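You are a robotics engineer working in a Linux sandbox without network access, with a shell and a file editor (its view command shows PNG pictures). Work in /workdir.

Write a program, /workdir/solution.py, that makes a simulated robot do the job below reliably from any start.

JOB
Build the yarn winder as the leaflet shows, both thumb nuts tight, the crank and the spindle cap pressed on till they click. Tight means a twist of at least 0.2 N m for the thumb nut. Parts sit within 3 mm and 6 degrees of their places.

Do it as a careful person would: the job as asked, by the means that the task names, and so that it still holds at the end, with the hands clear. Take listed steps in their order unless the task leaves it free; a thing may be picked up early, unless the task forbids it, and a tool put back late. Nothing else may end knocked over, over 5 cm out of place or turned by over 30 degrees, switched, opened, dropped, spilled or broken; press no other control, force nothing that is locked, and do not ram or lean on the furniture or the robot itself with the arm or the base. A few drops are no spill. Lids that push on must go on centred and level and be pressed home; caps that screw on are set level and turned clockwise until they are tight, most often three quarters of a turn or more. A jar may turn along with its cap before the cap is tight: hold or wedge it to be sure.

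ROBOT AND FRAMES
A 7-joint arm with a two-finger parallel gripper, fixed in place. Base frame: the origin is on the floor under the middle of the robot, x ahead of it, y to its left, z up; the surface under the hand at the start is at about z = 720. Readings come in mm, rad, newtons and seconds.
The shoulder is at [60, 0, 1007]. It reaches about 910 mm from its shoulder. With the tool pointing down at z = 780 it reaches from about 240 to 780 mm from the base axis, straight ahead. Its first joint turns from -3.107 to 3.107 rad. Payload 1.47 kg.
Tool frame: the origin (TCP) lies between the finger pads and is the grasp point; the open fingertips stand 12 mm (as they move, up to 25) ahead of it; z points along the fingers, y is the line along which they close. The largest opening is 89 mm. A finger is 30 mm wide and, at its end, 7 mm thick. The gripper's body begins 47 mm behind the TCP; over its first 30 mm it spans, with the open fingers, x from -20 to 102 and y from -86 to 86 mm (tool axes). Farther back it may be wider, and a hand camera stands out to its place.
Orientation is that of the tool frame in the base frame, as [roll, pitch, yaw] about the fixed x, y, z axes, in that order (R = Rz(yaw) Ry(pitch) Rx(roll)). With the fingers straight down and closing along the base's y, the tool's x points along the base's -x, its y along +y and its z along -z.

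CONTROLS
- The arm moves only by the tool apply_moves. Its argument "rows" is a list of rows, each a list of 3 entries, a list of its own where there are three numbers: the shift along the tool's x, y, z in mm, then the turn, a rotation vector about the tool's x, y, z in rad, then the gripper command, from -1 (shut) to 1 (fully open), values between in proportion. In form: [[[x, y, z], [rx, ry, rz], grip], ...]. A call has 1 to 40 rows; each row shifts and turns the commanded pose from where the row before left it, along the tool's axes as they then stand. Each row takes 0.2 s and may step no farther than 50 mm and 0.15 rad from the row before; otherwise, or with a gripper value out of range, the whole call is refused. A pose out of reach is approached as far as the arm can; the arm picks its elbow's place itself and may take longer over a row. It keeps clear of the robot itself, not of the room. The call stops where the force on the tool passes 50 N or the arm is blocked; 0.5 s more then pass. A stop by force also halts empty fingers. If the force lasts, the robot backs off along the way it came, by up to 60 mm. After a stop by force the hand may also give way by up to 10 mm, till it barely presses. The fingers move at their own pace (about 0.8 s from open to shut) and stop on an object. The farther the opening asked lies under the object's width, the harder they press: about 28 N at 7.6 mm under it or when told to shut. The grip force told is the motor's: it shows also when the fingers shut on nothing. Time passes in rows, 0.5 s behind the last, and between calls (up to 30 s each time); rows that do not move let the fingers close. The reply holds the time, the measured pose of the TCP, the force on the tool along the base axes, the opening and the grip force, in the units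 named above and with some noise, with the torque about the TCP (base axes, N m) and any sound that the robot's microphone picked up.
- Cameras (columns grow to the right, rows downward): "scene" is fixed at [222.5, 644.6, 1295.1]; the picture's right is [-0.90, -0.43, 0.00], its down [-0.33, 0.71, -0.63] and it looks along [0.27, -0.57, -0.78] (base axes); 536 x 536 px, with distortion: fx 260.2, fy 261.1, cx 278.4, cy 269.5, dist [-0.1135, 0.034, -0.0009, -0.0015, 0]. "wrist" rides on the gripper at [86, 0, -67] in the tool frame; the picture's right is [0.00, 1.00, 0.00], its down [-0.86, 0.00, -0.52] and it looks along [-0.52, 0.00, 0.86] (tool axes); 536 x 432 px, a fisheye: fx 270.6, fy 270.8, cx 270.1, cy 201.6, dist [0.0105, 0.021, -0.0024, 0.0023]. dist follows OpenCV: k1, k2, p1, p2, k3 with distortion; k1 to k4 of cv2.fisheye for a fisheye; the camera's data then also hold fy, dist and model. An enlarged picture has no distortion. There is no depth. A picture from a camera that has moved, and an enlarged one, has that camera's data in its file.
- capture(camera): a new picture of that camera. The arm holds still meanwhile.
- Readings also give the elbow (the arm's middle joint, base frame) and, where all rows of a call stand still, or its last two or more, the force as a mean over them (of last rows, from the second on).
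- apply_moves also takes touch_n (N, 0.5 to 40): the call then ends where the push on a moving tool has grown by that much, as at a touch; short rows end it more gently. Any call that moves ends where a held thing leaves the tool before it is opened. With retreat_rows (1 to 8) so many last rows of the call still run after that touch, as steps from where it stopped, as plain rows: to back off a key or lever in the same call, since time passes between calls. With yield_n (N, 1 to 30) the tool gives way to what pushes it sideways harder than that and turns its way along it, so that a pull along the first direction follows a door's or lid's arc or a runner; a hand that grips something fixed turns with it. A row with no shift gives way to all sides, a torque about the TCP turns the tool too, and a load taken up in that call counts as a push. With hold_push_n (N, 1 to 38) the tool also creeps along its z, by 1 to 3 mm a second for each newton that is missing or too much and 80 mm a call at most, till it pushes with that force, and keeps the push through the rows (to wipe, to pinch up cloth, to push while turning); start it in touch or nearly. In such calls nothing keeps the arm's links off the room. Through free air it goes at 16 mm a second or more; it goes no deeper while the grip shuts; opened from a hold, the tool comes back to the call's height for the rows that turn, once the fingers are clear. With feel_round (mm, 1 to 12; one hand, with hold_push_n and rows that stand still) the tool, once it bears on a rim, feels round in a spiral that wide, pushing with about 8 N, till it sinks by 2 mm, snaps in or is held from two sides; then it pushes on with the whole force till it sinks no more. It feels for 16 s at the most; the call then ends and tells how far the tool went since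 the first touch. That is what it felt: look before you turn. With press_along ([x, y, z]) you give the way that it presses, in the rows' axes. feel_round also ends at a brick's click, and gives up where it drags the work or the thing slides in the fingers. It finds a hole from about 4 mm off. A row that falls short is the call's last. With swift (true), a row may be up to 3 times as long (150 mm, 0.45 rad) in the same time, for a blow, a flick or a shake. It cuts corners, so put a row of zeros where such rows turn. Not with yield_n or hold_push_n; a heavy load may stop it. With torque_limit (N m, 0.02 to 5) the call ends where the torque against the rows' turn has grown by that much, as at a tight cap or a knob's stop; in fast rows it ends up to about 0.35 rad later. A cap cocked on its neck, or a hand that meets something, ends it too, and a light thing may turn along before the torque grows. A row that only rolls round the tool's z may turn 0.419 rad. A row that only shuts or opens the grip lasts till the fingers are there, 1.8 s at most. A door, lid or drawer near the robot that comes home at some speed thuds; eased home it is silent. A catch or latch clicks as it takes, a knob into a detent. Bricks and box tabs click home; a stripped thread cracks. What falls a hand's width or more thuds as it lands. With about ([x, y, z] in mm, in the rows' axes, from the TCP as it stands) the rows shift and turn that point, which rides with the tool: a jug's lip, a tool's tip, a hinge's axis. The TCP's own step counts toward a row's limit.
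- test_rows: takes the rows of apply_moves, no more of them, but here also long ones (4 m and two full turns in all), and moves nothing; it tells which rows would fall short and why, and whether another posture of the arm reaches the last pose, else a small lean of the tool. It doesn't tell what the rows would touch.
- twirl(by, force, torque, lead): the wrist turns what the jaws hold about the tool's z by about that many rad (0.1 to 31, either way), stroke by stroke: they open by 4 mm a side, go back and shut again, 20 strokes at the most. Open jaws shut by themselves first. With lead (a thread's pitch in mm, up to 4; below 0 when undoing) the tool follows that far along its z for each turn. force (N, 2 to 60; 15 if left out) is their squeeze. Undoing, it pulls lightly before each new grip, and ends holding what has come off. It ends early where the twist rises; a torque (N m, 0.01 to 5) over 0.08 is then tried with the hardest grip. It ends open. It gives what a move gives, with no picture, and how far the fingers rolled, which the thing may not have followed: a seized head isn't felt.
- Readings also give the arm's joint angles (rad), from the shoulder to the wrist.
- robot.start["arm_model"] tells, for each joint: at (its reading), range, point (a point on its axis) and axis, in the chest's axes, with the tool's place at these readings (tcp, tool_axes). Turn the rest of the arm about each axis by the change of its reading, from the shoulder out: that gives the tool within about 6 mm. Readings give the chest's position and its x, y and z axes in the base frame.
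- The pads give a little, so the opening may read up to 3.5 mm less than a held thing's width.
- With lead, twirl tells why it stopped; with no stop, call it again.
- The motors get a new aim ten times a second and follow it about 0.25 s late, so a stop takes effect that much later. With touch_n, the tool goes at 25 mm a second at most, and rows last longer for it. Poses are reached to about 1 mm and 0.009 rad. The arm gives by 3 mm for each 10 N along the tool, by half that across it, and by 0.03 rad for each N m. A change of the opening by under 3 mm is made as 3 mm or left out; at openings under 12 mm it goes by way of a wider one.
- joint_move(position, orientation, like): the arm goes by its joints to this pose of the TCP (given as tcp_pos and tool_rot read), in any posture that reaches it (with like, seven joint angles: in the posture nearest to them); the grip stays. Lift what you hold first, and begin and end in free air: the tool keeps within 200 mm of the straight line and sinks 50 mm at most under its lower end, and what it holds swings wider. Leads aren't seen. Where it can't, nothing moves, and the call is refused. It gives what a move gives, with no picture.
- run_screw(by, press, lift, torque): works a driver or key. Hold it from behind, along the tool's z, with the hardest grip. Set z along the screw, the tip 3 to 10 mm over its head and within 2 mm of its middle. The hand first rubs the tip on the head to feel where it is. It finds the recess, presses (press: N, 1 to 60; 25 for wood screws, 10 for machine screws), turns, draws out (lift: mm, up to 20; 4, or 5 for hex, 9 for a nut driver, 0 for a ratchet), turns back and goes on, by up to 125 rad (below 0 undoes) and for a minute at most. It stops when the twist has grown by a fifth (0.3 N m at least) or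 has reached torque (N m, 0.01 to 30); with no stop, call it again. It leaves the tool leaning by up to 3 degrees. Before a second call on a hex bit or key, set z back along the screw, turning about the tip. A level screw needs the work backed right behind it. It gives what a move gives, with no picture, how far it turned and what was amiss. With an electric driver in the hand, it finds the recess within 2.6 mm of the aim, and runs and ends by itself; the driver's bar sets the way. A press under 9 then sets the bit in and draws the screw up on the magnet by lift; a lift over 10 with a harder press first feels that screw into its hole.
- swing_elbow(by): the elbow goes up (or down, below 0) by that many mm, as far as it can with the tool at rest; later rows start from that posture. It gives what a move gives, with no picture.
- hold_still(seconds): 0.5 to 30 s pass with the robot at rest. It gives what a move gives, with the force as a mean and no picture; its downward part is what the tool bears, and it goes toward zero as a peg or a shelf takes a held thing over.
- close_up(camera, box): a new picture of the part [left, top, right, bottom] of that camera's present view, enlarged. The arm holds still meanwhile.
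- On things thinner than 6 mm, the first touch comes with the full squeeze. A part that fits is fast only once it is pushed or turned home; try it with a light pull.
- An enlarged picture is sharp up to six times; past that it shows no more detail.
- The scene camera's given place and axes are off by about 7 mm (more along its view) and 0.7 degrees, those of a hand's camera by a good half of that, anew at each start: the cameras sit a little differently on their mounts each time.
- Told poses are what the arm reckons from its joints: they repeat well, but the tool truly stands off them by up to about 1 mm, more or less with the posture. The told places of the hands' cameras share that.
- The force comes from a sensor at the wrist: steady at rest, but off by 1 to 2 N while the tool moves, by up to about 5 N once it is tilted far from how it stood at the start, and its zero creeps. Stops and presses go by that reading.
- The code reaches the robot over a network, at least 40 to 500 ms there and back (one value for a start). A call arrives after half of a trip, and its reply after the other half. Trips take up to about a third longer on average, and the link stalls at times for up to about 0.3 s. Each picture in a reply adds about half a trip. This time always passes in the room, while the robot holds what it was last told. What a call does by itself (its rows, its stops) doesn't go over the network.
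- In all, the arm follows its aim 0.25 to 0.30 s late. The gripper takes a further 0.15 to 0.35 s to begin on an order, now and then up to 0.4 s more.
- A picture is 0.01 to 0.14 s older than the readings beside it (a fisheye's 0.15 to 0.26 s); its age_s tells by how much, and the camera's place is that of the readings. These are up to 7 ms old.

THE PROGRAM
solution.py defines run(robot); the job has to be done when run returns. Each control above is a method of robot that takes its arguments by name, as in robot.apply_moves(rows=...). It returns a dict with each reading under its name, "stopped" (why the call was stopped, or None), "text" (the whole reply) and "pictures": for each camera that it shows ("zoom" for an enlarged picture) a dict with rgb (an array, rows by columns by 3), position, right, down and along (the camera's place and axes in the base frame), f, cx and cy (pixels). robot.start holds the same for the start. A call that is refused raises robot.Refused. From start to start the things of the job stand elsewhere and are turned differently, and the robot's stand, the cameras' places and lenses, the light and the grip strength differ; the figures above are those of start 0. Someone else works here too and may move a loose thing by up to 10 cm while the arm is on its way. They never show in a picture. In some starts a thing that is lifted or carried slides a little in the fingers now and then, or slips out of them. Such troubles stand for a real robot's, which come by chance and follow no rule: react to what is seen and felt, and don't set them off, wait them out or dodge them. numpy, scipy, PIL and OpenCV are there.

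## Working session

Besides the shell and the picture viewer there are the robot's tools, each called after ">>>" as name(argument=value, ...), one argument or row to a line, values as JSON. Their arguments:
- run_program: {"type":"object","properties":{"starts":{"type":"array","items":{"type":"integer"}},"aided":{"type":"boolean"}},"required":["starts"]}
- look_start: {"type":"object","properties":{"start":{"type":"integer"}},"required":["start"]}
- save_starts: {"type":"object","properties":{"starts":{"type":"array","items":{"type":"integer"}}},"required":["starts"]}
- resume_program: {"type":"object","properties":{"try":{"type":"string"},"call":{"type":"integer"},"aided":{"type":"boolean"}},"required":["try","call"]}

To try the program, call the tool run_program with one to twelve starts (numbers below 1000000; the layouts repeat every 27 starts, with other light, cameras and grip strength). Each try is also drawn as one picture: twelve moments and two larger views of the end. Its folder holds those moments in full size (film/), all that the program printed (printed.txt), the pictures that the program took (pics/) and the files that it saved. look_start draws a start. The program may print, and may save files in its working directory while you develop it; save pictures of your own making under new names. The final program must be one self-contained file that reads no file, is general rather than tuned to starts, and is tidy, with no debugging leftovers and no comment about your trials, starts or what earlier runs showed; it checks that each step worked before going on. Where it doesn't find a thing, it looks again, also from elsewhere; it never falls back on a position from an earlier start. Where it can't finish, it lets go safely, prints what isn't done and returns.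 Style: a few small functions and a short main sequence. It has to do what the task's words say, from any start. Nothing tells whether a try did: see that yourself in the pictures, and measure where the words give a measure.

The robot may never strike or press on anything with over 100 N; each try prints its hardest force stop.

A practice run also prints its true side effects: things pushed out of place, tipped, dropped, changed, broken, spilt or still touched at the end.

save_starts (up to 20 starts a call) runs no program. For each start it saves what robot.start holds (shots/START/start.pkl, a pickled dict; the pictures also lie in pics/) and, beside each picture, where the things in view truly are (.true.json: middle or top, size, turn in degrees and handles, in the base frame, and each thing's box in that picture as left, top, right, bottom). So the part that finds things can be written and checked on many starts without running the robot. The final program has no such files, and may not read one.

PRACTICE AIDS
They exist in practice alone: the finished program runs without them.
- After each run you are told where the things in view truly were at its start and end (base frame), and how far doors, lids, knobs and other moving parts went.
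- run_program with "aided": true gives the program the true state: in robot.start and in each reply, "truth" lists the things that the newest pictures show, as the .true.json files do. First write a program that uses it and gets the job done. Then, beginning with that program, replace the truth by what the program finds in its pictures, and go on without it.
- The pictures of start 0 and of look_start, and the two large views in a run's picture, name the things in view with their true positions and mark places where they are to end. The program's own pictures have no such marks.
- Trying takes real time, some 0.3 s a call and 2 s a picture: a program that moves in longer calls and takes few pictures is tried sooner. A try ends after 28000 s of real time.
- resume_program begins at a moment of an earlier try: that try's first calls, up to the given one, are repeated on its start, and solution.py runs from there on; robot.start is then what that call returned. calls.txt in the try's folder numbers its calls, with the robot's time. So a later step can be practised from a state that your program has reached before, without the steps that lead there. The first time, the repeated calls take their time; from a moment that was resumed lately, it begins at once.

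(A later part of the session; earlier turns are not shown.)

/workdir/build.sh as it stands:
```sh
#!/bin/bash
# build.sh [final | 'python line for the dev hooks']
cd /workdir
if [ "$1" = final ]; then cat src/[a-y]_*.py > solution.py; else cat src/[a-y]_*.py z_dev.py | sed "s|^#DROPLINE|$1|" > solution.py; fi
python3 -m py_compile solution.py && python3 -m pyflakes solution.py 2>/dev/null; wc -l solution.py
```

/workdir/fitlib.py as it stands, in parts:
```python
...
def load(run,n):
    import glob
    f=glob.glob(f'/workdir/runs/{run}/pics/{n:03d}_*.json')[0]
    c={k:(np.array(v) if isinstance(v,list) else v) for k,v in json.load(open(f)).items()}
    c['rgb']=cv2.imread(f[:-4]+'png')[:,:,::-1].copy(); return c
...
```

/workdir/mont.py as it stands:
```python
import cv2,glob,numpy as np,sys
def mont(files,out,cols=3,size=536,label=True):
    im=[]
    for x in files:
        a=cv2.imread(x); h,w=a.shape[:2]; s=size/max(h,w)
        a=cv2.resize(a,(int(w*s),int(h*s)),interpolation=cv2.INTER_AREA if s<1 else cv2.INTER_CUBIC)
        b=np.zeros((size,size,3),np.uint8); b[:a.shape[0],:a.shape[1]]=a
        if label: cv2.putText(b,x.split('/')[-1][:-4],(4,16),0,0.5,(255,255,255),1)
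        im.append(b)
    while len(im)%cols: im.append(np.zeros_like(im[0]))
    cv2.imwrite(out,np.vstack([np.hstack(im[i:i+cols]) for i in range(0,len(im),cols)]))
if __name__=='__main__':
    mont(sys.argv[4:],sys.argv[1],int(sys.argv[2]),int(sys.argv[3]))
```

```bash
cd /workdir; ls runs/039_start1022; ls runs/039_start1022/pics | tr '\n' ' ' | cut -c1-2500; echo; sed -n 140,408p src/h_bench.py
```

```text
calls.txt
film
film.png
pics
printed.txt
solution.py
000_scene.json 000_scene.png 000_wrist.json 000_wrist.png 006_wrist.json 006_wrist.png 010_wrist.json 010_wrist.png 011_zoom.json 011_zoom.png 015_wrist.json 015_wrist.png 016_zoom.json 016_zoom.png 020_wrist.json 020_wrist.png 021_zoom.json 021_zoom.png 025_zoom.json 025_zoom.png 029_zoom.json 029_zoom.png 033_zoom.json 033_zoom.png 036_zoom.json 036_zoom.png 040_wrist.json 040_wrist.png 041_zoom.json 041_zoom.png 047_zoom.json 047_zoom.png 054_zoom.json 054_zoom.png 060_zoom.json 060_zoom.png 066_zoom.json 066_zoom.png 077_zoom.json 077_zoom.png 081_zoom.json 081_zoom.png 085_wrist.json 085_wrist.png 086_zoom.json 086_zoom.png 092_zoom.json 092_zoom.png 098_zoom.json 098_zoom.png 104_zoom.json 104_zoom.png 109_zoom.json 109_zoom.png 118_zoom.json 118_zoom.png 122_zoom.json 122_zoom.png 125_wrist.json 125_wrist.png 126_zoom.json 126_zoom.png 132_zoom.json 132_zoom.png 138_zoom.json 138_zoom.png 143_zoom.json 143_zoom.png 149_zoom.json 149_zoom.png 158_zoom.json 158_zoom.png 161_zoom.json 161_zoom.png 165_wrist.json 165_wrist.png 166_zoom.json 166_zoom.png 172_zoom.json 172_zoom.png 177_zoom.json 177_zoom.png 184_zoom.json 184_zoom.png 193_zoom.json 193_zoom.png 210_zoom.json 210_zoom.png 214_wrist.json 214_wrist.png 218_zoom.json 218_zoom.png 222_zoom.json 222_zoom.png 240_wrist.json 240_wrist.png 243_zoom.json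 243_zoom.png 247_zoom.json 247_zoom.png 263_zoom.json 263_zoom.png 269_zoom.json 269_zoom.png 275_zoom.json 275_zoom.png 288_zoom.json 288_zoom.png 305_zoom.json 305_zoom.png 311_zoom.json 311_zoom.png 317_zoom.json 317_zoom.png 330_zoom.json 330_zoom.png 346_zoom.json 346_zoom.png 353_zoom.json 353_zoom.png 359_zoom.json 359_zoom.png 372_zoom.json 372_zoom.png 388_zoom.json 388_zoom.png 394_zoom.json 394_zoom.png 401_zoom.json 401_zoom.png 413_zoom.json 413_zoom.png 430_zoom.json 430_zoom.png 436_zoom.json 436_zoom.png 442_zoom.json 442_zoom.png 455_zoom.json 455_zoom.png 471_zoom.json 471_zoom.png 477_zoom.json 477_zoom.png 483_zoom.json 483_zoom.png 496_zoom.json 496_zoom.png 512_zoom.json 512_zoom.png 518_zoom.json 518_zoom.png 525_zoom.json 525_zoom.png 537_zoom.json 537_zoom.png 553_zoom.json 553_zoom.png 560_zoom.json 560_zoom.png 566_zoom.json 566_zoom.png 578_zoom.json 578_zoom.png 595_zoom.json 595_zoom.png 601_zoom.json 601_zoom.png 607_zoom.json 607_zoom.png 619_zoom.json 619_zoom.png 644_zoom.json 644_zoom.png 660_zoom.json 660_zoom.png 666_zoom.json 666_zoom.png 673_zoom.json 673_zoom.png 685_zoom.json 685_zoom.png 701_zoom.json 701_z

    """Brings the arm back to its usual posture, high over the base."""
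    approach(arm, room, shift(z=60) @ arm.aim)
    arm.line(shift(z=max(TABLE + 380 - arm.aim[2, 3], 0)) @ arm.aim)
    way = bearing(room.base[:3, 3])
    arm.take_posture(tool((*SHOULDER[:2] + 400 * np.array([np.cos(way), np.sin(way)]), TABLE + 380), way))


def inspect(arm, room, target, unlike=()):
    """Takes the camera to where it looks down on the target, from another side than the given views."""
    if arm.tangled():
        untangle(arm, room)
    space, best = Space(room, room.others()), (np.inf, None)
    for swing, lean in product(range(-90, 91, 30), (0, 14, 28, 40)):
        wish = arm.viewpoint(target, 270, bearing(target) + swing * DEG, lean * DEG)
        pose = space.freed(wish, body(arm))
        cost = (norm(pose[:3, 3] - wish[:3, 3]) + abs(lean - 20) + 15 * abs(twist(pose) - twist(arm.aim))
                + abs(swing) / 6 + 400 * max(0.35 - wrist_bend(pose), 0)
                + sum(max(170 - norm((pose @ arm.camera - view.pose)[:3, 3]), 0) for view in unlike))
        best = min(best, (cost, pose), key=lambda entry: entry[0])
    approach(arm, room, best[1])


@lru_cache(maxsize=None)
def extent(part):
    points = skin(part.shape, 4)
    return (points.min(0) + points.max(0)) / 2, norm(np.ptp(points, axis=0))


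def middle(part, pose):
    return carry(pose, extent(part)[0])


def about(part, pose, step):
    """The pose shifted, and turned about the part's middle, along the base frame's axes."""
    centre = middle(part, pose)
    return shift(*centre) @ nudge(step) @ shift(*-centre) @ pose


def overlap(part, pose, things):
    """The share of the part's surface, away from its bore, that would lie deep within the things."""
    points = skin(part.shape, 3)
    points = carry(pose, points[np.hypot(points[:, 0], points[:, 1]) > 5.5])
    return np.any([piece.holds(carry(inv(place), points), 1.5) for shape, place in things for piece in shape], 0).mean()


def in_colour(view, part, pose, things):
    """The share of the part's coloured face that the view shows, past the things, in its colour."""
    shown, eye = [], view.pose[:3, 3]
    for piece in [piece for piece in part.shape if piece.colour]:
        points = carry(pose, skin((piece,), max(2.5, extent(part)[1] / 25)))
        points = points[in_sight(points, eye, [(part.shape, pose)])]
        if len(points):
            pixels = view.project(points)
            like = sample(likeness(view, piece.colour), pixels[None])[0]
            shown += list(like * view.shows(pixels) * in_sight(points, eye, [*view.cover, *things]))
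    return np.mean(shown) if shown else 0.0


def credit(views, part, pose, things, support):
    """The fit's support, cut down if most of the part would be hidden or if it would lie within a thing.

    Two views also have to show its colour, and its outline all round.
    """
    seen, whole = (sum(len(outline(view, part.shape, pose, view.pose, cover)[0]) for view in views)
                   for cover in (things, ()))
    shares = [seen / (0.45 * whole + 1)]
    if part in SQUAT:
        shares.append(1.2 - 15 * overlap(part, pose, things))
    if len(views) > 1:
        colour = np.sqrt(np.prod([in_colour(view, part, pose, things) + 0.02 for view in views]))
        all_round = np.mean([least_support(view, part.shape, pose, things) for view in views])
        support, shares = (support + all_round) / 2, shares + [colour / 0.16, all_round / 0.42]
    return support * np.prod(np.clip(shares, 0.3, 1))


def fit_part(views, room, part, guess, search, sink=0.1, tilt=0.0):
    """Fits a resting part, which may lie higher or lower by about sink and lean by about tilt."""
    spin, others = 0 if part.round and abs(guess[2, 2]) > 0.99 else 0.1, room.others(part)
    x, support = fit_edges(views, part.shape, lambda x, view: (about(part, guess, x), view.pose),
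                           [5, 5, sink, tilt, tilt, spin], search, others)
    pose = about(part, guess, x)
    return pose, credit(views, part, pose, others, support)


def best_fit(views, room, part, guesses, search, **freedom):
    best = max((fit_part(views, room, part, guess, search, **freedom) for guess in guesses), key=lambda fit: fit[1])
    return max(best, fit_part(views, room, part, best[0], search, **freedom), key=lambda fit: fit[1])


def level_or_askew(views, room, part, guesses, search, sinks, tilt):
    """Fits the part as resting level, unless a tilted pose explains the views clearly better."""
    level = best_fit(views, room, part, guesses, search, sink=sinks[0])
    askew = best_fit(views, room, part, [level[0]] if level[1] > 0.5 else guesses, search, sink=sinks[1], tilt=tilt)
    return askew if askew[1] > level[1] + 0.08 else level


def close_look(arm, part, pose, margin=30):
    return arm.look(middle(part, pose), 0.85 * extent(part)[1] + margin)


def spins(part, pose):
    """The turns that a part's colours leave open."""
    if part is CRANK:
        return [about(part, pose, (0, 0, 0, 0, 0, angle * DEG)) for angle in (0, -4, 4)]
    count, period = (1, 0) if part.round else (2, 2) if part is BRIDGE else (3, 2 / part.turns)
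    count *= 2 if part in GUIDES else 1
    return [pose @ turn(z=np.pi * period * k / count) for k in range(count)]


def as_left(arm, room, part):
    """The part's pose, if it is where the hand left it; on the base it is looked at from two sides."""
    last = room.things[part][1]
    views = [close_look(arm, part, last)]
    if room.covers(last):
        inspect(arm, room, middle(part, last), views)
        views.append(close_look(arm, part, last))
    pose, support = level_or_askew(views, room, part, spins(part, last), 3, [3 * room.covers(last)] * 2, 0.05)
    return pose if support > 0.37 else None


def surroundings(arm, place, radius, masked=()):
    """A wide view's scan round a place, and weights that favour the cells near it."""
    scan = Scan([arm.look()], Grid(place, radius + 130), masked)
    far = norm(scan.grid.places - place[:2], axis=2)
    return scan, np.clip(1 - far / 600, 0, 1) * (far < radius)


def as_laid_out(arm, room, part):
    """The pose of an untouched part, at or near the place where it was last seen."""
    scan, prior = surroundings(arm, room.things[part][1][:3, 3], 150)
    holder = "rest" if part is BRIDGE else "block" if part in GUIDES else None
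    ways = all_turns(part, laid_out(part))
    for _, guess in islice(likeliest(room, scan, part.shape, ways, (part, holder), prior), 2):
        pose, support = best_fit([close_look(arm, part, guess)], room, part, spins(part, guess), 7)
        if support > 0.35:
            return pose
    return None


def perches(room, scan, part, attitudes, prior):
    """Poses in which the part may lie in these attitudes, on the table or on the work, the likeliest first."""
    cells, relief, found = room.grid.cells(scan.grid.places), room.relief(room.others(part, "rest")), []
    possible = room.top & (room.clutter < (1 if part in room.handled else 46))
    nearby = grown(relief, 12, room.grid.cell)
    for level in (0, 12, 22, 35, 46):
        spots = (possible & (relief < level + 3) & (nearby > level - 3))[cells] * prior
        if spots.sum() > 10:
            found += islice(scan.best(part.shape, [shift(z=level) @ way for way in attitudes], spots), 3)
    return [pose for _, pose in sorted(found, key=lambda entry: -entry[0])]


def variants(part, pose):
    """Other attitudes at the same place, which a fit from this pose would miss."""
    if part.round:
        ways = [way for tilt, count in ((0, 1), (30, 6), (60, 8), (90, 10), (120, 8), (150, 6), (180, 1))
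                for way in turned(turn(y=tilt * DEG), count)]
        return [shift(*middle(part, pose) - middle(part, way)) @ way for way in ways]
    leaning = [about(part, pose, (0, 0, 3, *angle * way[:3, 0])) for angle in (0.2, 0.5) for way in turned(UPRIGHT, 6)]
    return spins(part, pose) + leaning + [pose @ shift(z=10) @ turn(x=np.pi)] * (part in (RED, BLUE))


def explain(views, room, part, guess):
    """Tries all the ways in which the part may lie near the guess; gives the best pose and its support."""
    centre, guesses = middle(part, guess), [guess]
    scan = Scan(views, Grid(centre, 200))
    prior = norm(scan.grid.places - centre[:2], axis=2) < 30 + extent(part)[1] / 2
    for attitude in fallen(part) + laid_out(part)[:part is BRIDGE or part in GUIDES]:
        ways = all_turns(part, [attitude])
        for sector in np.array_split(ways, min(4, len(ways))):
            guesses += perches(room, scan, part, list(sector), prior)[:1]
    best = level_or_askew(views, room, part, [spun for way in guesses for spun in spins(part, way)], 10, (0.1, 8), 0.25)
    for _ in range(3):
        if best[1] < 0.02 or best[1] > 0.62 and part is not CAP:
            break
        again = best_fit(views, room, part, variants(part, best[0]), 8, sink=8, tilt=0.25)
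        if again[1] < 1.06 * best[1]:
            break
        best = again
    return best


def identify(arm, room, part, guess):
    """Looks at a place from two sides to tell whether, and how, the part lies there.

    If it seems to lie off the middle of the views, it is looked at anew.
    """
    for _ in range(2):
        views, centre = [], middle(part, guess)
        for _ in range(2):
            inspect(arm, room, centre, views)
            views.append(close_look(arm, part, guess, 80))
        guess, support = explain(views, room, part, guess)
        if not 0.08 < support < 0.62 or norm(middle(part, guess) - centre) < 25:
            break
    return guess, support


def open_wide(arm, room):
    """Lifts the empty hand to where it has room, and opens it so that the fingers hide little."""
    arm.line(Space(room, room.others()).freed(arm.aim, hand_points(int(OPEN), 20)))
    arm.set_fingers(OPEN)


def best_identified(arm, room, part, guesses, least, count):
    """Identifies so many of the guesses' places in turn, till the part is beyond doubt."""
    tried = [pose[:2, 3] for nut, (_, pose) in room.things.items() if {nut, part} == {*NUTS}]
    fresh = (guess for guess in guesses if all(norm(middle(part, guess)[:2] - place) > 20 for place in tried))
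    best = None, least
    for guess in islice(fresh, count):
        pose, support = identify(arm, room, part, guess)
        tried.append(middle(part, guess)[:2])
        if support < 0.08:
            room.vacant.append(tried[-1])
        best = max(best, (pose, support), key=lambda fit: fit[1])
        if support > 0.5:
            break
    return best[0]


def distractions(room, part):
    """The things to mask in a search: all but the low ones on which a fallen part may lie."""
    return [(RINGS, room.base), *room.others(part, "base", "rest", RED, BLUE, BRIDGE)]


def sockets(room, part):
    """The poses into which a part may have fallen straight: its seat, and the one that it was taken from."""
    return [room.base @ part.seat, room.origins.get(part, room.base @ part.seat)]


def as_fallen(arm, room, part):
    """The part's pose, however it lies near the place where it left the hand."""
    open_wide(arm, room)
    last = room.things[part][1][:3, 3]
    scan, prior = surroundings(arm, last, 180, distractions(room, part))
    under = [pose for pose in sockets(room, part) if norm(last[:2] - pose[:2, 3]) < 12]
    guesses = perches(room, scan, part, all_turns(part, fallen(part) + laid_out(part)), prior)
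    return best_identified(arm, room, part, under + guesses, 0.5, 2)


def anywhere(arm, room, part):
    """Searches the whole table for a part that has fallen or was not seen."""
    last = room.things.pop(part, (None, room.base))[1]
    last = last if part in room.handled else room.base
    untangle(arm, room)
    arm.set_fingers(OPEN)
    scan = Scan(overview(arm, room.base, False)[0], Grid(room.base[:3, 3], 480, 3), distractions(room, part))
    prior = np.clip(1 - norm(scan.grid.places - last[:2, 3], axis=2) / 1200, 0, 1)
    for place in room.vacant:
        prior[norm(scan.grid.places - place, axis=2) < 20] = 0
    guesses = perches(room, scan, part, all_turns(part, fallen(part) + laid_out(part)), prior)
    return best_identified(arm, room, part, [*guesses[:2], *sockets(room, part), *guesses[2:]], 0.36, 7)


def locate(arm, room, part):
    """Looks for the part where it is expected, and then farther afield."""
    searches = [anywhere]
    if part in room.things:
        inspect(arm, room, middle(part, room.things[part][1]))
        if part in room.dropped:
            searches = [as_fallen, anywhere]
        else:
            searches = [as_left, as_fallen, anywhere] if part in room.handled else [as_laid_out, anywhere]
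    for search in searches:
        pose = search(arm, room, part)
        if pose is not None:
            room.dropped.discard(part)
            room.vacant.clear()
            return room.note(part, pose)
    raise Trouble("it is nowhere to be seen")
```

```bash
cd /workdir; grep -n "gear bridge" runs/040_start1022/log.txt | cut -c1-200 | head -30; awk '/PLAN gear bridge/{f=1} f{print; n++} n>45{exit}' runs/040_start1022/log.txt | cut -c1-260
```

```text
13:STOCK {'base': [512.0, 427.0], 'tall yarn guide': [615.0, 159.0], 'block': [588.0, 147.0], 'short yarn guide': [560.0, 135.0], 'red gear': [414.0, 659.0], 'blue gear': [228.0, 417.0], 'cone platter
120:  fit29 best_fit gear bridge [ 0.    0.    8.1   0.    0.   -0.06] sup 0.85 [400.54 224.22 730.02]
121:AT gear bridge inf skew -6.9 [  65.22 -222.04   10.13] tilt 0
123:PLAN gear bridge ('7.6', 34, '(387.0 241.6 754.4 h128.0 l0.0)', '(496.2 442.8 782.3 h134.9 l-0.0)')
126:  fit30 still_there gear bridge [-0.04  0.29  8.86  0.    0.   -0.44] sup 0.95 [400.5  224.51 730.02]
130:  fit31 still_there gear bridge [-0.19 -0.03 62.21  0.    0.   -0.13] sup 0.98 [400.31 224.48 730.08]
134:  fit32 measure_held gear bridge [ 0.02 -0.09  0.02 -0.17 -0.48 -0.22 -0.17] sup 0.69 [510.83 426.34 917.21]
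135:HELD gear bridge [ 0.05 -0.68  0.02 -0.03  0.71  0.89]
143:GAP gear bridge [0.16 0.34 0.33]
149:  fit34 best_fit gear bridge [ 0.  0.  0. -0. -0.  0.] sup 0.87 [512.17 427.37 758.  ]
150:  fit35 best_fit gear bridge [-0.   -0.   -0.   -0.39  0.43 -0.05] sup 0.88 [512.12 427.3  758.01]
151:AT gear bridge 0.1 skew -0.1 [ 0.2   0.45 38.12] tilt 0
PLAN gear bridge ('7.6', 34, '(387.0 241.6 754.4 h128.0 l0.0)', '(496.2 442.8 782.3 h134.9 l-0.0)')
  #142 _follow2<take apply 1  t235 (406.3 212.4 905.1 h-56.9 l14.1) F [0.2, 0.6, 0.3] T [-0.08, 0.03, -0.02] w 48.9   
  #143 _follow2<approach apply 26  t241 (388.0 241.4 829.0 h128.1 l-0.1) F [0.0, 0.1, 0.2] T [-0.02, 0.01, 0.0] w 48.9   ('q', [1.5, 0.0, -0.9, 2.5, 0.0, 0.7, -1.6], 1298)
  fit30 still_there gear bridge [-0.04  0.29  8.86  0.    0.   -0.44] sup 0.95 [400.5  224.51 730.02]
  #146 _follow2<approach apply 4  t244 (387.8 241.5 782.5 h127.9 l-0.1) F [0.3, -0.3, 0.6] T [0.03, 0.05, 0.0] w 48.9   ('q', [1.5, 0.2, -0.9, 2.5, 0.3, 0.6, -1.8], 1284)
  #147 _follow2<hover apply 1  t245 (387.5 241.4 782.3 h127.9 l-0.1) F [0.1, 0.0, 0.1] T [0.0, 0.02, 0.0] w 48.9   
  #148 _follow2<reach_down apply 7 {'touch_n': 6} t247 (387.1 241.7 753.3 h127.9 l-0.1) F [0.1, 0.0, 0.4] T [0.0, 0.02, 0.0] w 48.9   
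  fit31 still_there gear bridge [-0.19 -0.03 62.21  0.    0.   -0.13] sup 0.98 [400.31 224.48 730.08]
  #151 _follow2<take apply 1  t251 (387.2 241.8 753.7 h127.9 l-0.1) F [-0.5, -0.1, 0.7] T [-0.04, 0.02, 0.0] w 34.0   
  #152 _follow2<approach apply 1  t252 (387.2 241.7 781.4 h127.9 l0.0) F [0.1, 0.0, -1.3] T [0.04, 0.03, 0.01] w 34.0   ('q', [1.5, 0.2, -0.8, 2.5, 0.3, 0.5, -1.8], 1284)
  #153 _follow2<approach apply 10  t255 (496.1 442.2 941.2 h134.7 l0.0) F [0.3, 0.0, -1.4] T [0.04, 0.05, 0.0] w 34.0   ('q', [1.3, 0.6, -0.7, 1.4, 0.4, 1.3, -1.8], 1217)
  fit32 measure_held gear bridge [ 0.02 -0.09  0.02 -0.17 -0.48 -0.22 -0.17] sup 0.69 [510.83 426.34 917.21]
HELD gear bridge [ 0.05 -0.68  0.02 -0.03  0.71  0.89]
  #156 _follow2<approach apply 2  t258 (496.7 442.9 941.2 h134.7 l0.0) F [0.1, 0.2, -1.4] T [-0.01, 0.03, 0.0] w 34.0   ('q', [1.3, 0.7, -0.7, 1.3, 0.4, 1.3, -1.8], 1216)
  #157 _follow2<hover apply 1  t259 (496.8 442.9 941.4 h134.7 l0.0) F [0.2, 0.0, -1.3] T [0.02, 0.05, 0.0] w 34.0   
  #158 _follow2<reach_down apply 2 {'touch_n': 6} t260 (497.0 443.0 933.0 h134.7 l0.0) F [0.2, -0.1, -1.9] T [0.03, 0.05, 0.01] w 34.0   
  fit33 put_on base [0.17 0.17 0.01] sup 0.58 [511.88 427.36 719.89]
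  #161 _follow2<settle apply 2  t263 (497.3 443.2 923.9 h134.7 l0.0) F [0.2, -0.2, -1.3] T [0.05, 0.05, 0.0] w 34.0   
  #162 _follow2<lower apply 40 {'touch_n': 7} t272 (497.7 443.5 835.2 h134.7 l0.0) F [0.0, -0.2, -1.3] T [0.06, 0.02, 0.01] w 34.0   
  #163 _follow2<lower apply 23 {'touch_n': 7} t277 (497.4 443.4 781.8 h134.8 l-0.3) F [-1.5, -1.0, 3.8] T [-0.1, 0.08, 0.04] w 34.0   
GAP gear bridge [0.16 0.34 0.33]
  #164 _follow2<let_go apply 1  t279 (497.4 443.3 781.8 h134.8 l-0.3) F [0.0, 0.0, 0.3] T [0.0, 0.01, 0.0] w 49.6   
  #165 _follow2<approach apply 2  t280 (497.3 442.1 844.1 h134.8 l-0.3) F [-0.1, -0.2, -0.5] T [0.02, -0.01, 0.0] w 49.6   ('q', [1.3, 0.7, -0.6, 1.5, 0.5, 1.1, -1.8], 1195)
  #166 _follow2<approach apply 2  t282 (497.7 443.0 844.7 h134.8 l-0.3) F [0.0, 0.0, 0.0] T [0.0, 0.0, 0.0] w 49.6   ('q', [1.3, 0.7, -0.6, 1.5, 0.5, 1.1, -1.8], 1195)
  #167 _follow2<approach apply 5  t284 (504.5 434.8 932.4 h133.3 l14.1) F [0.4, 0.4, 0.3] T [-0.06, 0.05, 0.02] w 49.6   ('q', [1.1, 0.6, -0.6, 1.4, 0.6, 1.3, -1.9], 1217)
  #170 _follow2<approach apply 14  t290 (549.9 464.0 925.4 h43.6 l0.2) F [-0.1, 0.3, 0.2] T [-0.05, -0.01, 0.0] w 49.6   ('q', [1.2, 0.9, -0.8, 1.0, 0.7, 1.5, -0.3], 1149)
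  fit34 best_fit gear bridge [ 0.  0.  0. -0. -0.  0.] sup 0.87 [512.17 427.37 758.  ]
  fit35 best_fit gear bridge [-0.   -0.   -0.   -0.39  0.43 -0.05] sup 0.88 [512.12 427.3  758.01]
AT gear bridge 0.1 skew -0.1 [ 0.2   0.45 38.12] tilt 0
  #173 _follow2<approach apply 4  t295 (614.2 490.4 898.1 h41.5 l13.6) F [0.2, 0.1, 0.0] T [-0.02, 0.04, 0.0] w 49.6   ('q', [1.1, 1.0, -0.8, 1.0, 0.7, 1.1, -0.3], 1129)
  fit36 best_fit left thumb nut [-0.  -0.  -0.3 -0.   0.   0. ] sup 0.80 [605.8  483.07 720.  ]
AT left thumb nut inf skew 0.1 [ 26.87 106.08   0.12] tilt 0
  #177 test every row is in reach
PLAN left thumb nut ('6.2', 26, '(608.7 485.9 749.3 h45.0 l10.0)', '(436.1 508.6 795.2 h59.9 l10.0)')
  #178 _follow2<take apply 1  t300 (613.9 490.6 898.5 h41.6 l14.2) F [0.0, 0.1, -0.1] T [-0.01, 0.02, 0.0] w 41.6   
  #179 _follow2<approach apply 4  t301 (600.0 477.5 824.2 h45.1 l10.2) F [0.4, 0.2, 0.9] T [-0.04, 0.08, 0.0] w 41.6   ('q', [1.1, 1.1, -0.8, 1.1, 0.8, 1.1, -0.4], 1116)
  fit37 still_there left thumb nut [-0.05  0.05  1.33 -0.    0.    0.  ] sup 0.77 [605.75 483.11 720.  ]
  #182 _follow2<approach apply 4  t305 (609.3 486.0 782.3 h45.1 l10.1) F [0.1, 0.2, -0.1] T [-0.04, 0.01, 0.0] w 41.6   ('q', [1.1, 1.2, -0.7, 1.0, 0.8, 1.0, -0.4], 1085)
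  #183 _follow2<hover apply 1  t306 (608.7 485.7 781.8 h45.1 l10.1) F [-0.2, 0.3, 0.3] T [-0.05, -0.01, 0.0] w 41.6   
  #184 _follow2<reach_down apply 8 {'touch_n': 6} t308 (608.8 486.4 748.7 h45.1 l10.1) F [0.3, 0.1, 0.4] T [-0.01, 0.06, 0.0] w 41.6   
  fit38 still_there left thumb nut [-0.37 -0.    2.36 -0.    0.    0.  ] sup 0.92 [605.37 483.11 720.  ]
  #187 _follow2<take apply 1  t312 (608.8 486.5 749.1 h45.0 l10.1) F [0.2, 0.1, 0.3] T [-0.02, 0.08, 0.01] w 26.0   
  #188 _follow2<approach apply 1  t314 (609.0 485.9 779.0 h45.0 l10.1) F [0.1, 0.0, -0.1] T [-0.01, 0.04, 0.01] w 26.0   ('q', [1.1, 1.2, -0.8, 1.0, 0.8, 1.0, -0.4], 1083)
  #189 _follow2<approach apply 8  t317 (436.2 509.9 823.4 h59.8 l10.1) F [0.4, 0.2, -0.3] T [-0.04, 0.07, 0.0] w 26.0   ('q', [1.6, 0.8, -0.8, 1.7, 0.8, 0.8, -0.6], 1188)
  fit39 measure_held left thumb nut [ 0.03 -0.4   0.02 -0.1  -2.93  0.29 -0.15] sup 0.86 [432.99 506.18 794.26]
HELD left thumb nut [-0.07 -1.05  0.19  0.02 -6.24  0.8 ]
```

```bash
cd /workdir; for n in 165_wrist 166_zoom 172_zoom 177_zoom 184_zoom 193_zoom 210_zoom 214_wrist 218_zoom 222_zoom 240_wrist 243_zoom; do python3 -c "
import json,numpy as np
j=json.load(open('runs/039_start1022/pics/$n.json')); print('$n', np.round(j['position']), np.round(j['along'],2), np.round(j['right'],2))"; done; cd runs/039_start1022/pics; python3 /workdir/mont.py /workdir/tmp/a.png 4 400 165_wrist.png 166_zoom.png 172_zoom.png 177_zoom.png 184_zoom.png 193_zoom.png 210_zoom.png 214_wrist.png 218_zoom.png 222_zoom.png 240_wrist.png 243_zoom.png; sed -n 125,150p ../calls.txt
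```

```text
165_wrist [442. 155. 991.] [-0.16  0.25 -0.96] [-0.84 -0.55 -0.  ]
166_zoom [442. 155. 991.] [-0.16  0.25 -0.96] [-0.84 -0.55 -0.  ]
172_zoom [333. 310. 896.] [ 0.32 -0.4  -0.86] [0.79 0.62 0.  ]
177_zoom [333. 310. 822.] [ 0.32 -0.4  -0.86] [0.79 0.62 0.  ]
184_zoom [ 426.  486. 1008.] [ 0.36 -0.36 -0.86] [0.72 0.7  0.01]
193_zoom [335. 544. 904.] [ 0.05 -0.51 -0.86] [1.   0.08 0.01]
210_zoom [252. 535. 982.] [ 0.03 -0.29 -0.96] [0.99 0.11 0.  ]
214_wrist [252. 535. 982.] [ 0.03 -0.29 -0.96] [0.99 0.11 0.  ]
218_zoom [325. 516. 992.] [-0.   -0.29 -0.96] [ 1.   -0.02  0.  ]
222_zoom [464. 434. 964.] [-0.52  0.01 -0.86] [-0.02 -1.    0.  ]
240_wrist [306. 535. 987.] [-0.12 -0.27 -0.96] [ 0.91 -0.41 -0.  ]
243_zoom [339. 512. 981.] [-0.14 -0.26 -0.96] [ 0.88 -0.48 -0.  ]
125 212.6 s apply_moves
126 216.8 s apply_moves
127 218.6 s apply_moves
128 219.9 s apply_moves
129 221.1 s apply_moves
130 223.0 s apply_moves
131 224.2 s hold_still
132 224.5 s close_up
133 228.4 s apply_moves
134 229.6 s hold_still
135 229.9 s close_up
136 235.4 s apply_moves
137 236.7 s hold_still
138 236.9 s capture
139 237.7 s close_up
140 239.7 s test_rows
141 241.4 s apply_moves
142 247.6 s apply_moves
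143 248.9 s hold_still
144 249.2 s close_up
145 251.0 s apply_moves
146 252.0 s apply_moves
147 254.1 s apply_moves
148 255.4 s hold_still
149 255.6 s close_up
150 257.7 s apply_moves
```

View /workdir/tmp/a.png

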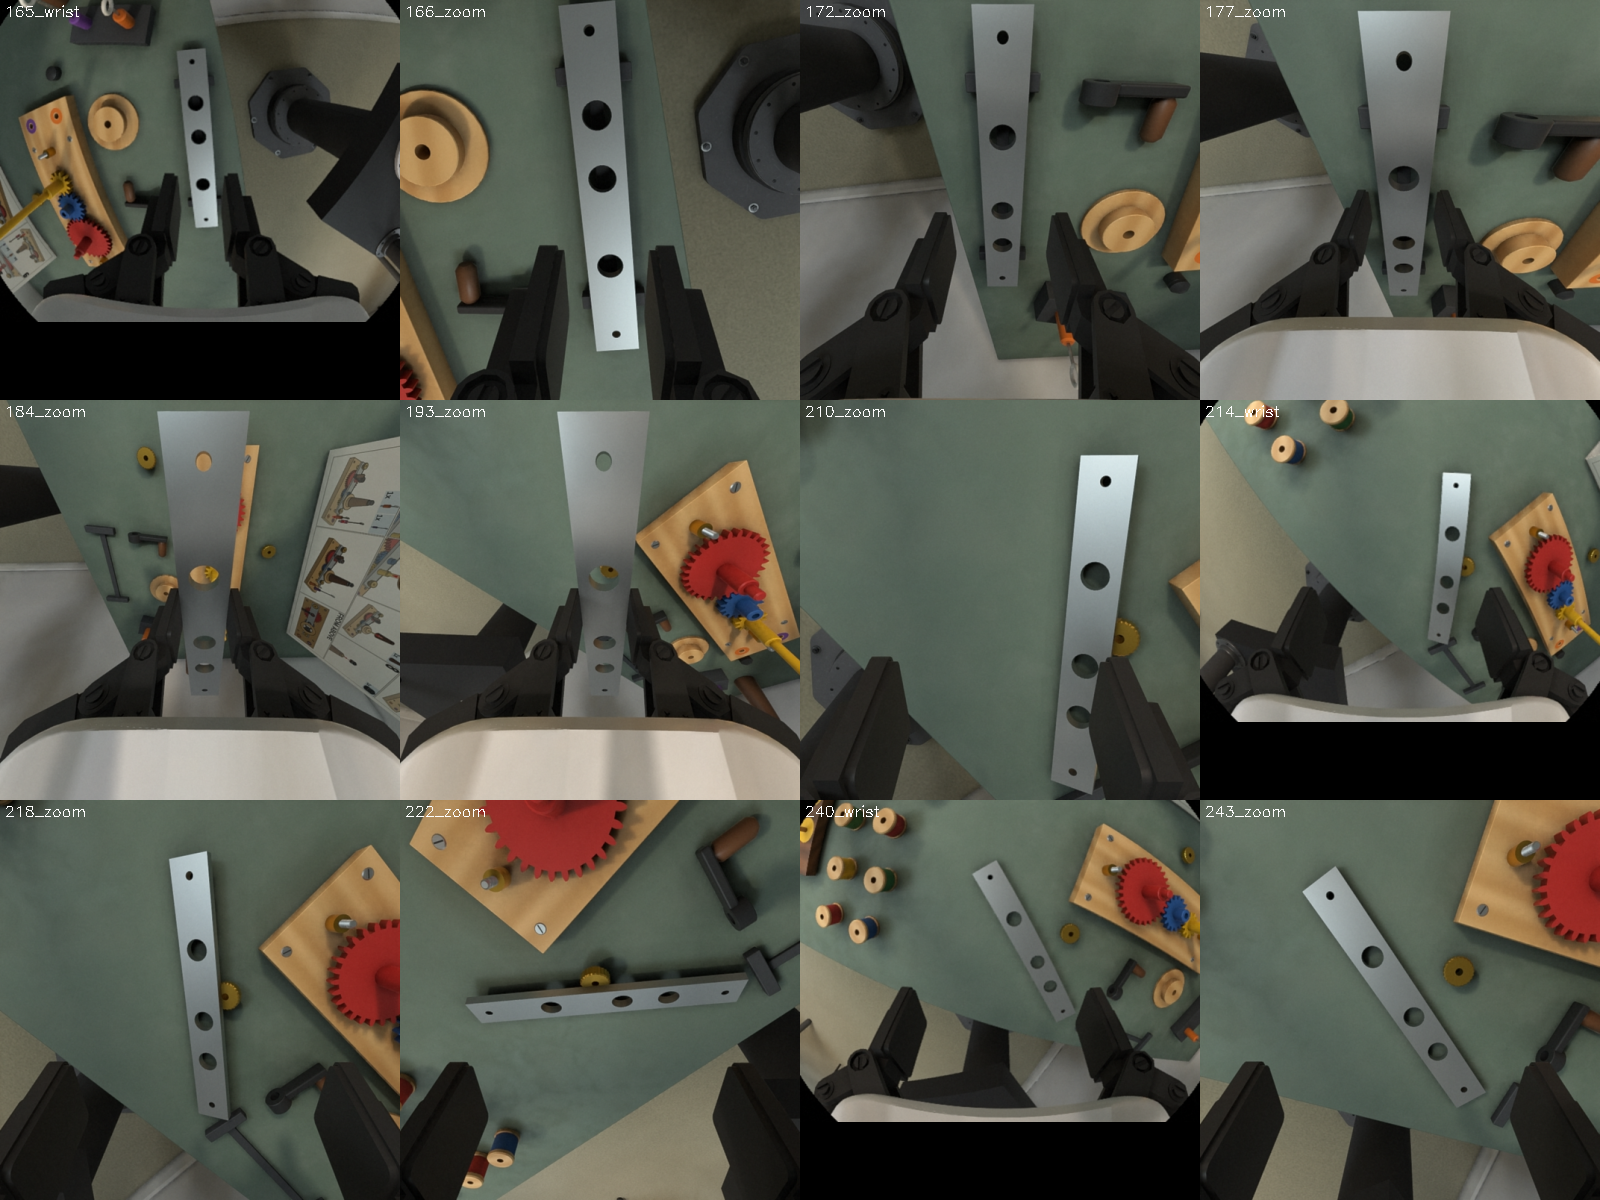

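```bash
cd /workdir; cat > solution.py <<'E'
def run(robot):
    print(robot.start["text"][:900])
E
```

```text
(no output)
```

>>> resume_program(
  try="039_start1022",
  call=160,
)

```text
start 1022: the program ran to its end; ended at 270 s after 0 calls; force stops 0; side effects: winder bridge is still touched; picture: runs/041_start1022/film.png
truly, at the start (base frame, mm): red gear middle [414.0, 660.0, 747.0], turned -166.0 degrees; blue gear middle [234.0, 416.0, 735.0], turned -44.0 degrees; spindle gear middle [704.0, 379.0, 796.0], turned -9.0 degrees; gear bridge middle [401.0, 225.0, 734.0], turned -52.0 degrees; cone platter middle [523.0, 263.0, 729.0], turned -55.0 degrees; winding cone middle [712.0, 142.0, 761.0], turned -131.0 degrees; tall yarn guide middle [617.0, 161.0, 794.0], turned 25.0 degrees; short yarn guide middle [563.0, 136.0, 772.0], turned 25.0 degrees; thumb nut middle [607.0, 484.0, 727.0], turned 138.0 degrees; thumb nut middle [353.0, 443.0, 727.0], turned 69.0 degrees; winder crank middle [430.0, 330.0, 730.0], turned 18.0 degrees; spindle cap middle [647.0, 248.0, 729.0], turned 145.0 degrees; guide block middle [590.0, 148.0, 732.0], turned -65.0 degrees; bridge rest middle [401.0, 225.0, 725.0], turned -52.0 degrees
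truly, at the end (base frame, mm): red gear middle [477.0, 464.0, 772.0], turned 174.0 degrees; blue gear middle [524.0, 416.0, 760.0], turned -68.0 degrees; spindle gear middle [554.0, 386.0, 821.0], turned 15.0 degrees; gear bridge middle [503.0, 409.0, 921.0], turned -46.0 degrees; cone platter middle [523.0, 263.0, 729.0], turned -55.0 degrees; winding cone middle [712.0, 142.0, 761.0], turned -131.0 degrees; tall yarn guide middle [617.0, 161.0, 794.0], turned 25.0 degrees; short yarn guide middle [563.0, 136.0, 772.0], turned 25.0 degrees; thumb nut middle [607.0, 484.0, 727.0], turned 138.0 degrees; thumb nut middle [353.0, 443.0, 727.0], turned 69.0 degrees; winder crank middle [430.0, 330.0, 730.0], turned 18.0 degrees; bridge rest middle [401.0, 225.0, 725.0], turned -52.0 degrees; leaflet middle [761.0, 582.0, 853.0], turned -38.0 degrees; guide block middle [590.0, 148.0, 732.0], turned -65.0 degrees; yellow braiding bobbin middle [273.0, 723.0, 738.0], turned -45.0 degrees; green braiding bobbin middle [167.0, 617.0, 738.0], turned -45.0 degrees
clock: 269.9
tcp_pos: [487.0, 423.9, 940.9]
tool_rot: [3.133, -0.003, 2.344]
ft_force: [0.0, 0.0, -1.5]
wrist_torque: [0.02, 0.03, 0.0]
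grip_width: 34.0
gripper_force: 22.4
joint angles: [3.061, -1.082, -1.621, 1.424, -1.082, 1.587, -1.005]
elbow: [322.9, 30.8, 1142.1]
out of reach, approached as far as the arm can: row 1 (row 1: joint 1 at its end (1 is at the shoulder); short by 3.0 mm and 0.0 rad)
joints allow a turn about the tool's z of: [4.014, -2.094]
chest position: [0.2, 0.0, 1006.9]
chest axes: [[1.0, 0.0, 0.0], [0.0, 1.0, 0.0], [0.0, 0.0, 1.0]]
```

```bash
cd /workdir; ./build.sh final; cat > tmp/t74.py <<'E'
import re,glob,numpy as np
rows=[]
for f in sorted(glob.glob('runs/0[2-4]*/log.txt')):
    for ln in open(f):
        m=re.search(r"#(\d+) (\S+) .*\((-?[\d.]+) (-?[\d.]+) (-?[\d.]+) h(-?[\d.]+) l(-?[\d.]+)\).*\('q', (\[.*?\]), (\d+)\)",ln)
        if m:
            x,y,z,h,l=map(float,m.groups()[2:7]); q=eval(m[8])
            rows.append((f,int(m[1]),x,y,z,h,l,q,int(m[9]),'out of reach' in ln,ln))
print(len(rows), len({r[0] for r in rows}))
wrap=lambda a:(a+np.pi)%(2*np.pi)-np.pi
Q=np.array([r[7] for r in rows]); b=np.array([np.arctan2(r[3],r[2]-60) for r in rows]); h=np.radians([r[5] for r in rows])
d=wrap(Q[:,0]-b); short=np.array([r[9] for r in rows])
print('q1 pct',np.percentile(Q[:,0],[0,.1,1,50,99,99.9,100]))
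print('d pct',np.percentile(d,[0,.1,1,50,99,99.9,100]))
for k in range(1,7): print('q',k+1,np.percentile(Q[:,k],[0,.1,1,50,99,99.9,100]))
old=(abs(Q[:,2])>1.9)|(abs(Q[:,4])>2)|(abs(wrap(Q[:,6]-wrap(b-h)))>2)
print('old tangled',old.sum(),'short',short.sum())
for t in (1.2,1.5,1.8,2.1): print(t,(abs(d)>t).sum(),((abs(d)>t)&(Q[:,1]<-.3)).sum(), len({r[0] for r,m in zip(rows,abs(d)>t) if m}))
for r,dd,o in zip(rows,d,old):
    if r[9] or o or abs(dd)>1.5: print(r[0][5:-8],r[1],r[2:7],r[7],r[8],'d%.1f'%dd,'OLD'*int(o),re.findall(r"\(row[^)]*",r[10])[:1])
E
python3 tmp/t74.py | cut -c1-220 | head -120
```

```text
1928 solution.py
15458 86
q1 pct [-1.6 -0.8 -0.4  0.6  1.6  2.1  2.7]
d pct [-2.34920366 -1.26424651 -0.874382   -0.09484622  0.77218632  1.16632077
  1.87868509]
q 2 [-1.2 -0.5 -0.1  0.5  1.1  1.3  1.4]
q 3 [-2.  -1.2 -0.8  0.1  0.9  1.3  2.4]
q 4 [0.3    0.4457 0.7    1.7    2.6    2.9    3.    ]
q 5 [-1.4 -1.3 -1.  -0.1  0.8  1.   1.2]
q 6 [0.2 0.3 0.5 1.  1.8 1.9 2. ]
q 7 [-2.8 -2.6 -2.3  0.   2.6  2.7  2.8]
old tangled 7 short 15
1.2 33 11 20
1.5 10 10 2
1.8 8 8 2
2.1 5 5 1
020_start0 747 (489.6, 590.0, 1029.9, -8.0, 28.0) [1.1, 1.0, -0.1, 0.4, -0.3, 1.5, 1.2] 1109 d0.2  ['(row 3: the arm is stretched; short by 11.0 mm and 0.0 rad']
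020_start3 488 (592.9, 351.9, 927.5, 11.1, -15.0) [0.5, 1.1, 0.2, 0.4, -0.0, 1.9, 0.4] 1093 d-0.1  ['(row 4: the arm is stretched; short by 13.0 mm and 0.0 rad']
022_start2 614 (477.3, 388.9, 954.2, -30.2, 39.8) [-1.1, -1.0, 1.7, 1.8, 0.3, 0.9, 1.2] 1170 d-1.9  []
022_start2 615 (477.8, 389.0, 955.3, -30.1, 39.6) [-1.5, -0.4, 2.4, 1.8, -0.5, 1.0, 1.7] 1262 d-2.2 OLD []
022_start2 618 (477.5, 389.3, 954.9, -30.1, 38.4) [-1.5, -0.4, 2.4, 1.8, -0.5, 1.0, 1.7] 1262 d-2.3 OLD []
022_start2 630 (478.3, 387.8, 871.8, -30.2, 38.9) [-1.6, -0.5, 2.4, 1.9, -0.5, 0.8, 1.8] 1239 d-2.3 OLD []
022_start2 631 (477.8, 388.6, 871.7, -30.1, 39.0) [-1.6, -0.5, 2.4, 1.9, -0.5, 0.8, 1.8] 1238 d-2.3 OLD []
022_start2 632 (478.7, 388.7, 932.0, -30.1, 39.0) [-1.5, -0.4, 2.4, 1.8, -0.5, 0.9, 1.7] 1256 d-2.2 OLD []
023_start5 639 (417.1, 379.8, 954.2, 119.8, 38.2) [2.6, -0.4, -1.9, 2.0, 0.4, 0.9, -1.7] 1271 d1.8  []
023_start5 648 (414.6, 383.4, 872.2, 119.7, 38.5) [2.7, -0.6, -2.0, 2.1, 0.3, 0.7, -1.7] 1244 d1.9 OLD []
023_start5 649 (415.5, 382.0, 872.4, 119.7, 38.5) [2.7, -0.6, -2.0, 2.1, 0.3, 0.7, -1.7] 1244 d1.9 OLD []
023_start5 650 (414.5, 381.8, 932.4, 119.7, 38.1) [2.6, -0.4, -1.9, 2.1, 0.3, 0.9, -1.7] 1264 d1.8  []
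024_start10 720 (773.7, 308.7, 1036.7, -7.5, 28.0) [0.5, 1.1, -0.2, 0.3, -0.1, 1.3, 0.6] 1094 d0.1  ['(row 3: the arm is stretched; short by 11.0 mm and 0.0 rad']
024_start13 461 (666.6, 206.5, 929.5, -6.6, -14.7) [0.3, 1.1, 0.1, 0.4, 0.0, 1.8, 0.4] 1092 d-0.0  ['(row 4: the arm is stretched; short by 12.0 mm and 0.0 rad']
024_start14 458 (672.4, 338.6, 1033.8, 88.1, 14.0) [0.4, 1.0, 0.3, 0.3, -0.1, 1.7, -1.0] 1117 d-0.1  ['(row 3: the arm is stretched; short by 11.0 mm and 0.0 rad']
026_start14 483 (665.9, 210.8, 900.5, 13.3, -14.8) [0.3, 1.2, 0.1, 0.4, -0.1, 1.8, 0.1] 1079 d-0.0  ['(row 3: the arm is stretched; short by 8.0 mm and 0.0 rad']
026_start17 875 (453.4, 519.2, 1059.6, 52.7, 0.0) [0.9, 0.9, 0.1, 0.3, -0.1, 1.9, 0.0] 1137 d-0.0  ['(row 3: the arm is stretched; short by 21.0 mm and 0.0 rad']
026_start23 474 (596.4, 349.3, 922.5, 10.2, -14.8) [0.6, 1.1, -0.2, 0.5, 0.2, 1.8, 0.3] 1094 d0.0  ['(row 4: the arm is stretched; short by 18.0 mm and 0.0 rad']
026_start26 846 (664.5, 282.2, 1030.7, -60.2, 0.0) [0.5, 1.0, -0.2, 0.4, 0.2, 1.8, 1.4] 1130 d0.1  ['(row 3: the arm is stretched; short by 11.0 mm and 0.0 rad']
027_start30 813 (471.2, 498.6, 1070.1, 78.0, -0.0) [0.8, 0.9, 0.2, 0.4, -0.2, 1.9, -0.4] 1147 d-0.1  ['(row 3: the arm is stretched; short by 11.0 mm and 0.0 rad']
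030_start100 419 (594.2, 351.4, 922.3, 13.5, -14.9) [0.5, 1.1, 0.1, 0.4, -0.0, 1.8, 0.4] 1090 d-0.1  ['(row 4: the arm is stretched; short by 18.0 mm and 0.0 rad']
034_start101 1068 (698.9, 214.8, 1012.4, -66.8, -0.1) [0.4, 1.0, -0.2, 0.4, 0.1, 1.8, 1.5] 1118 d0.1  ['(row 4: the arm is stretched; short by 19.0 mm and 0.0 rad']
034_start107 923 (465.8, 515.9, 1050.6, 107.9, 0.2) [0.8, 0.9, 0.3, 0.4, -0.3, 1.8, -0.9] 1146 d-0.1  ['(row 3: the arm is stretched; short by 31.0 mm and 0.0 rad']
035_start206 1195 (457.8, 525.6, 1047.0, 52.9, 0.2) [0.9, 1.0, 0.3, 0.4, -0.3, 1.8, 0.1] 1136 d-0.0  ['(row 3: the arm is stretched; short by 7.0 mm and 0.0 rad']
040_start1022 821 (509.2, 462.8, 1072.3, 18.2, 0.1) [0.8, 0.9, -0.0, 0.4, 0.0, 1.9, 0.5] 1146 d-0.0  ['(row 3: the arm is stretched; short by 9.0 mm and 0.0 rad']
```

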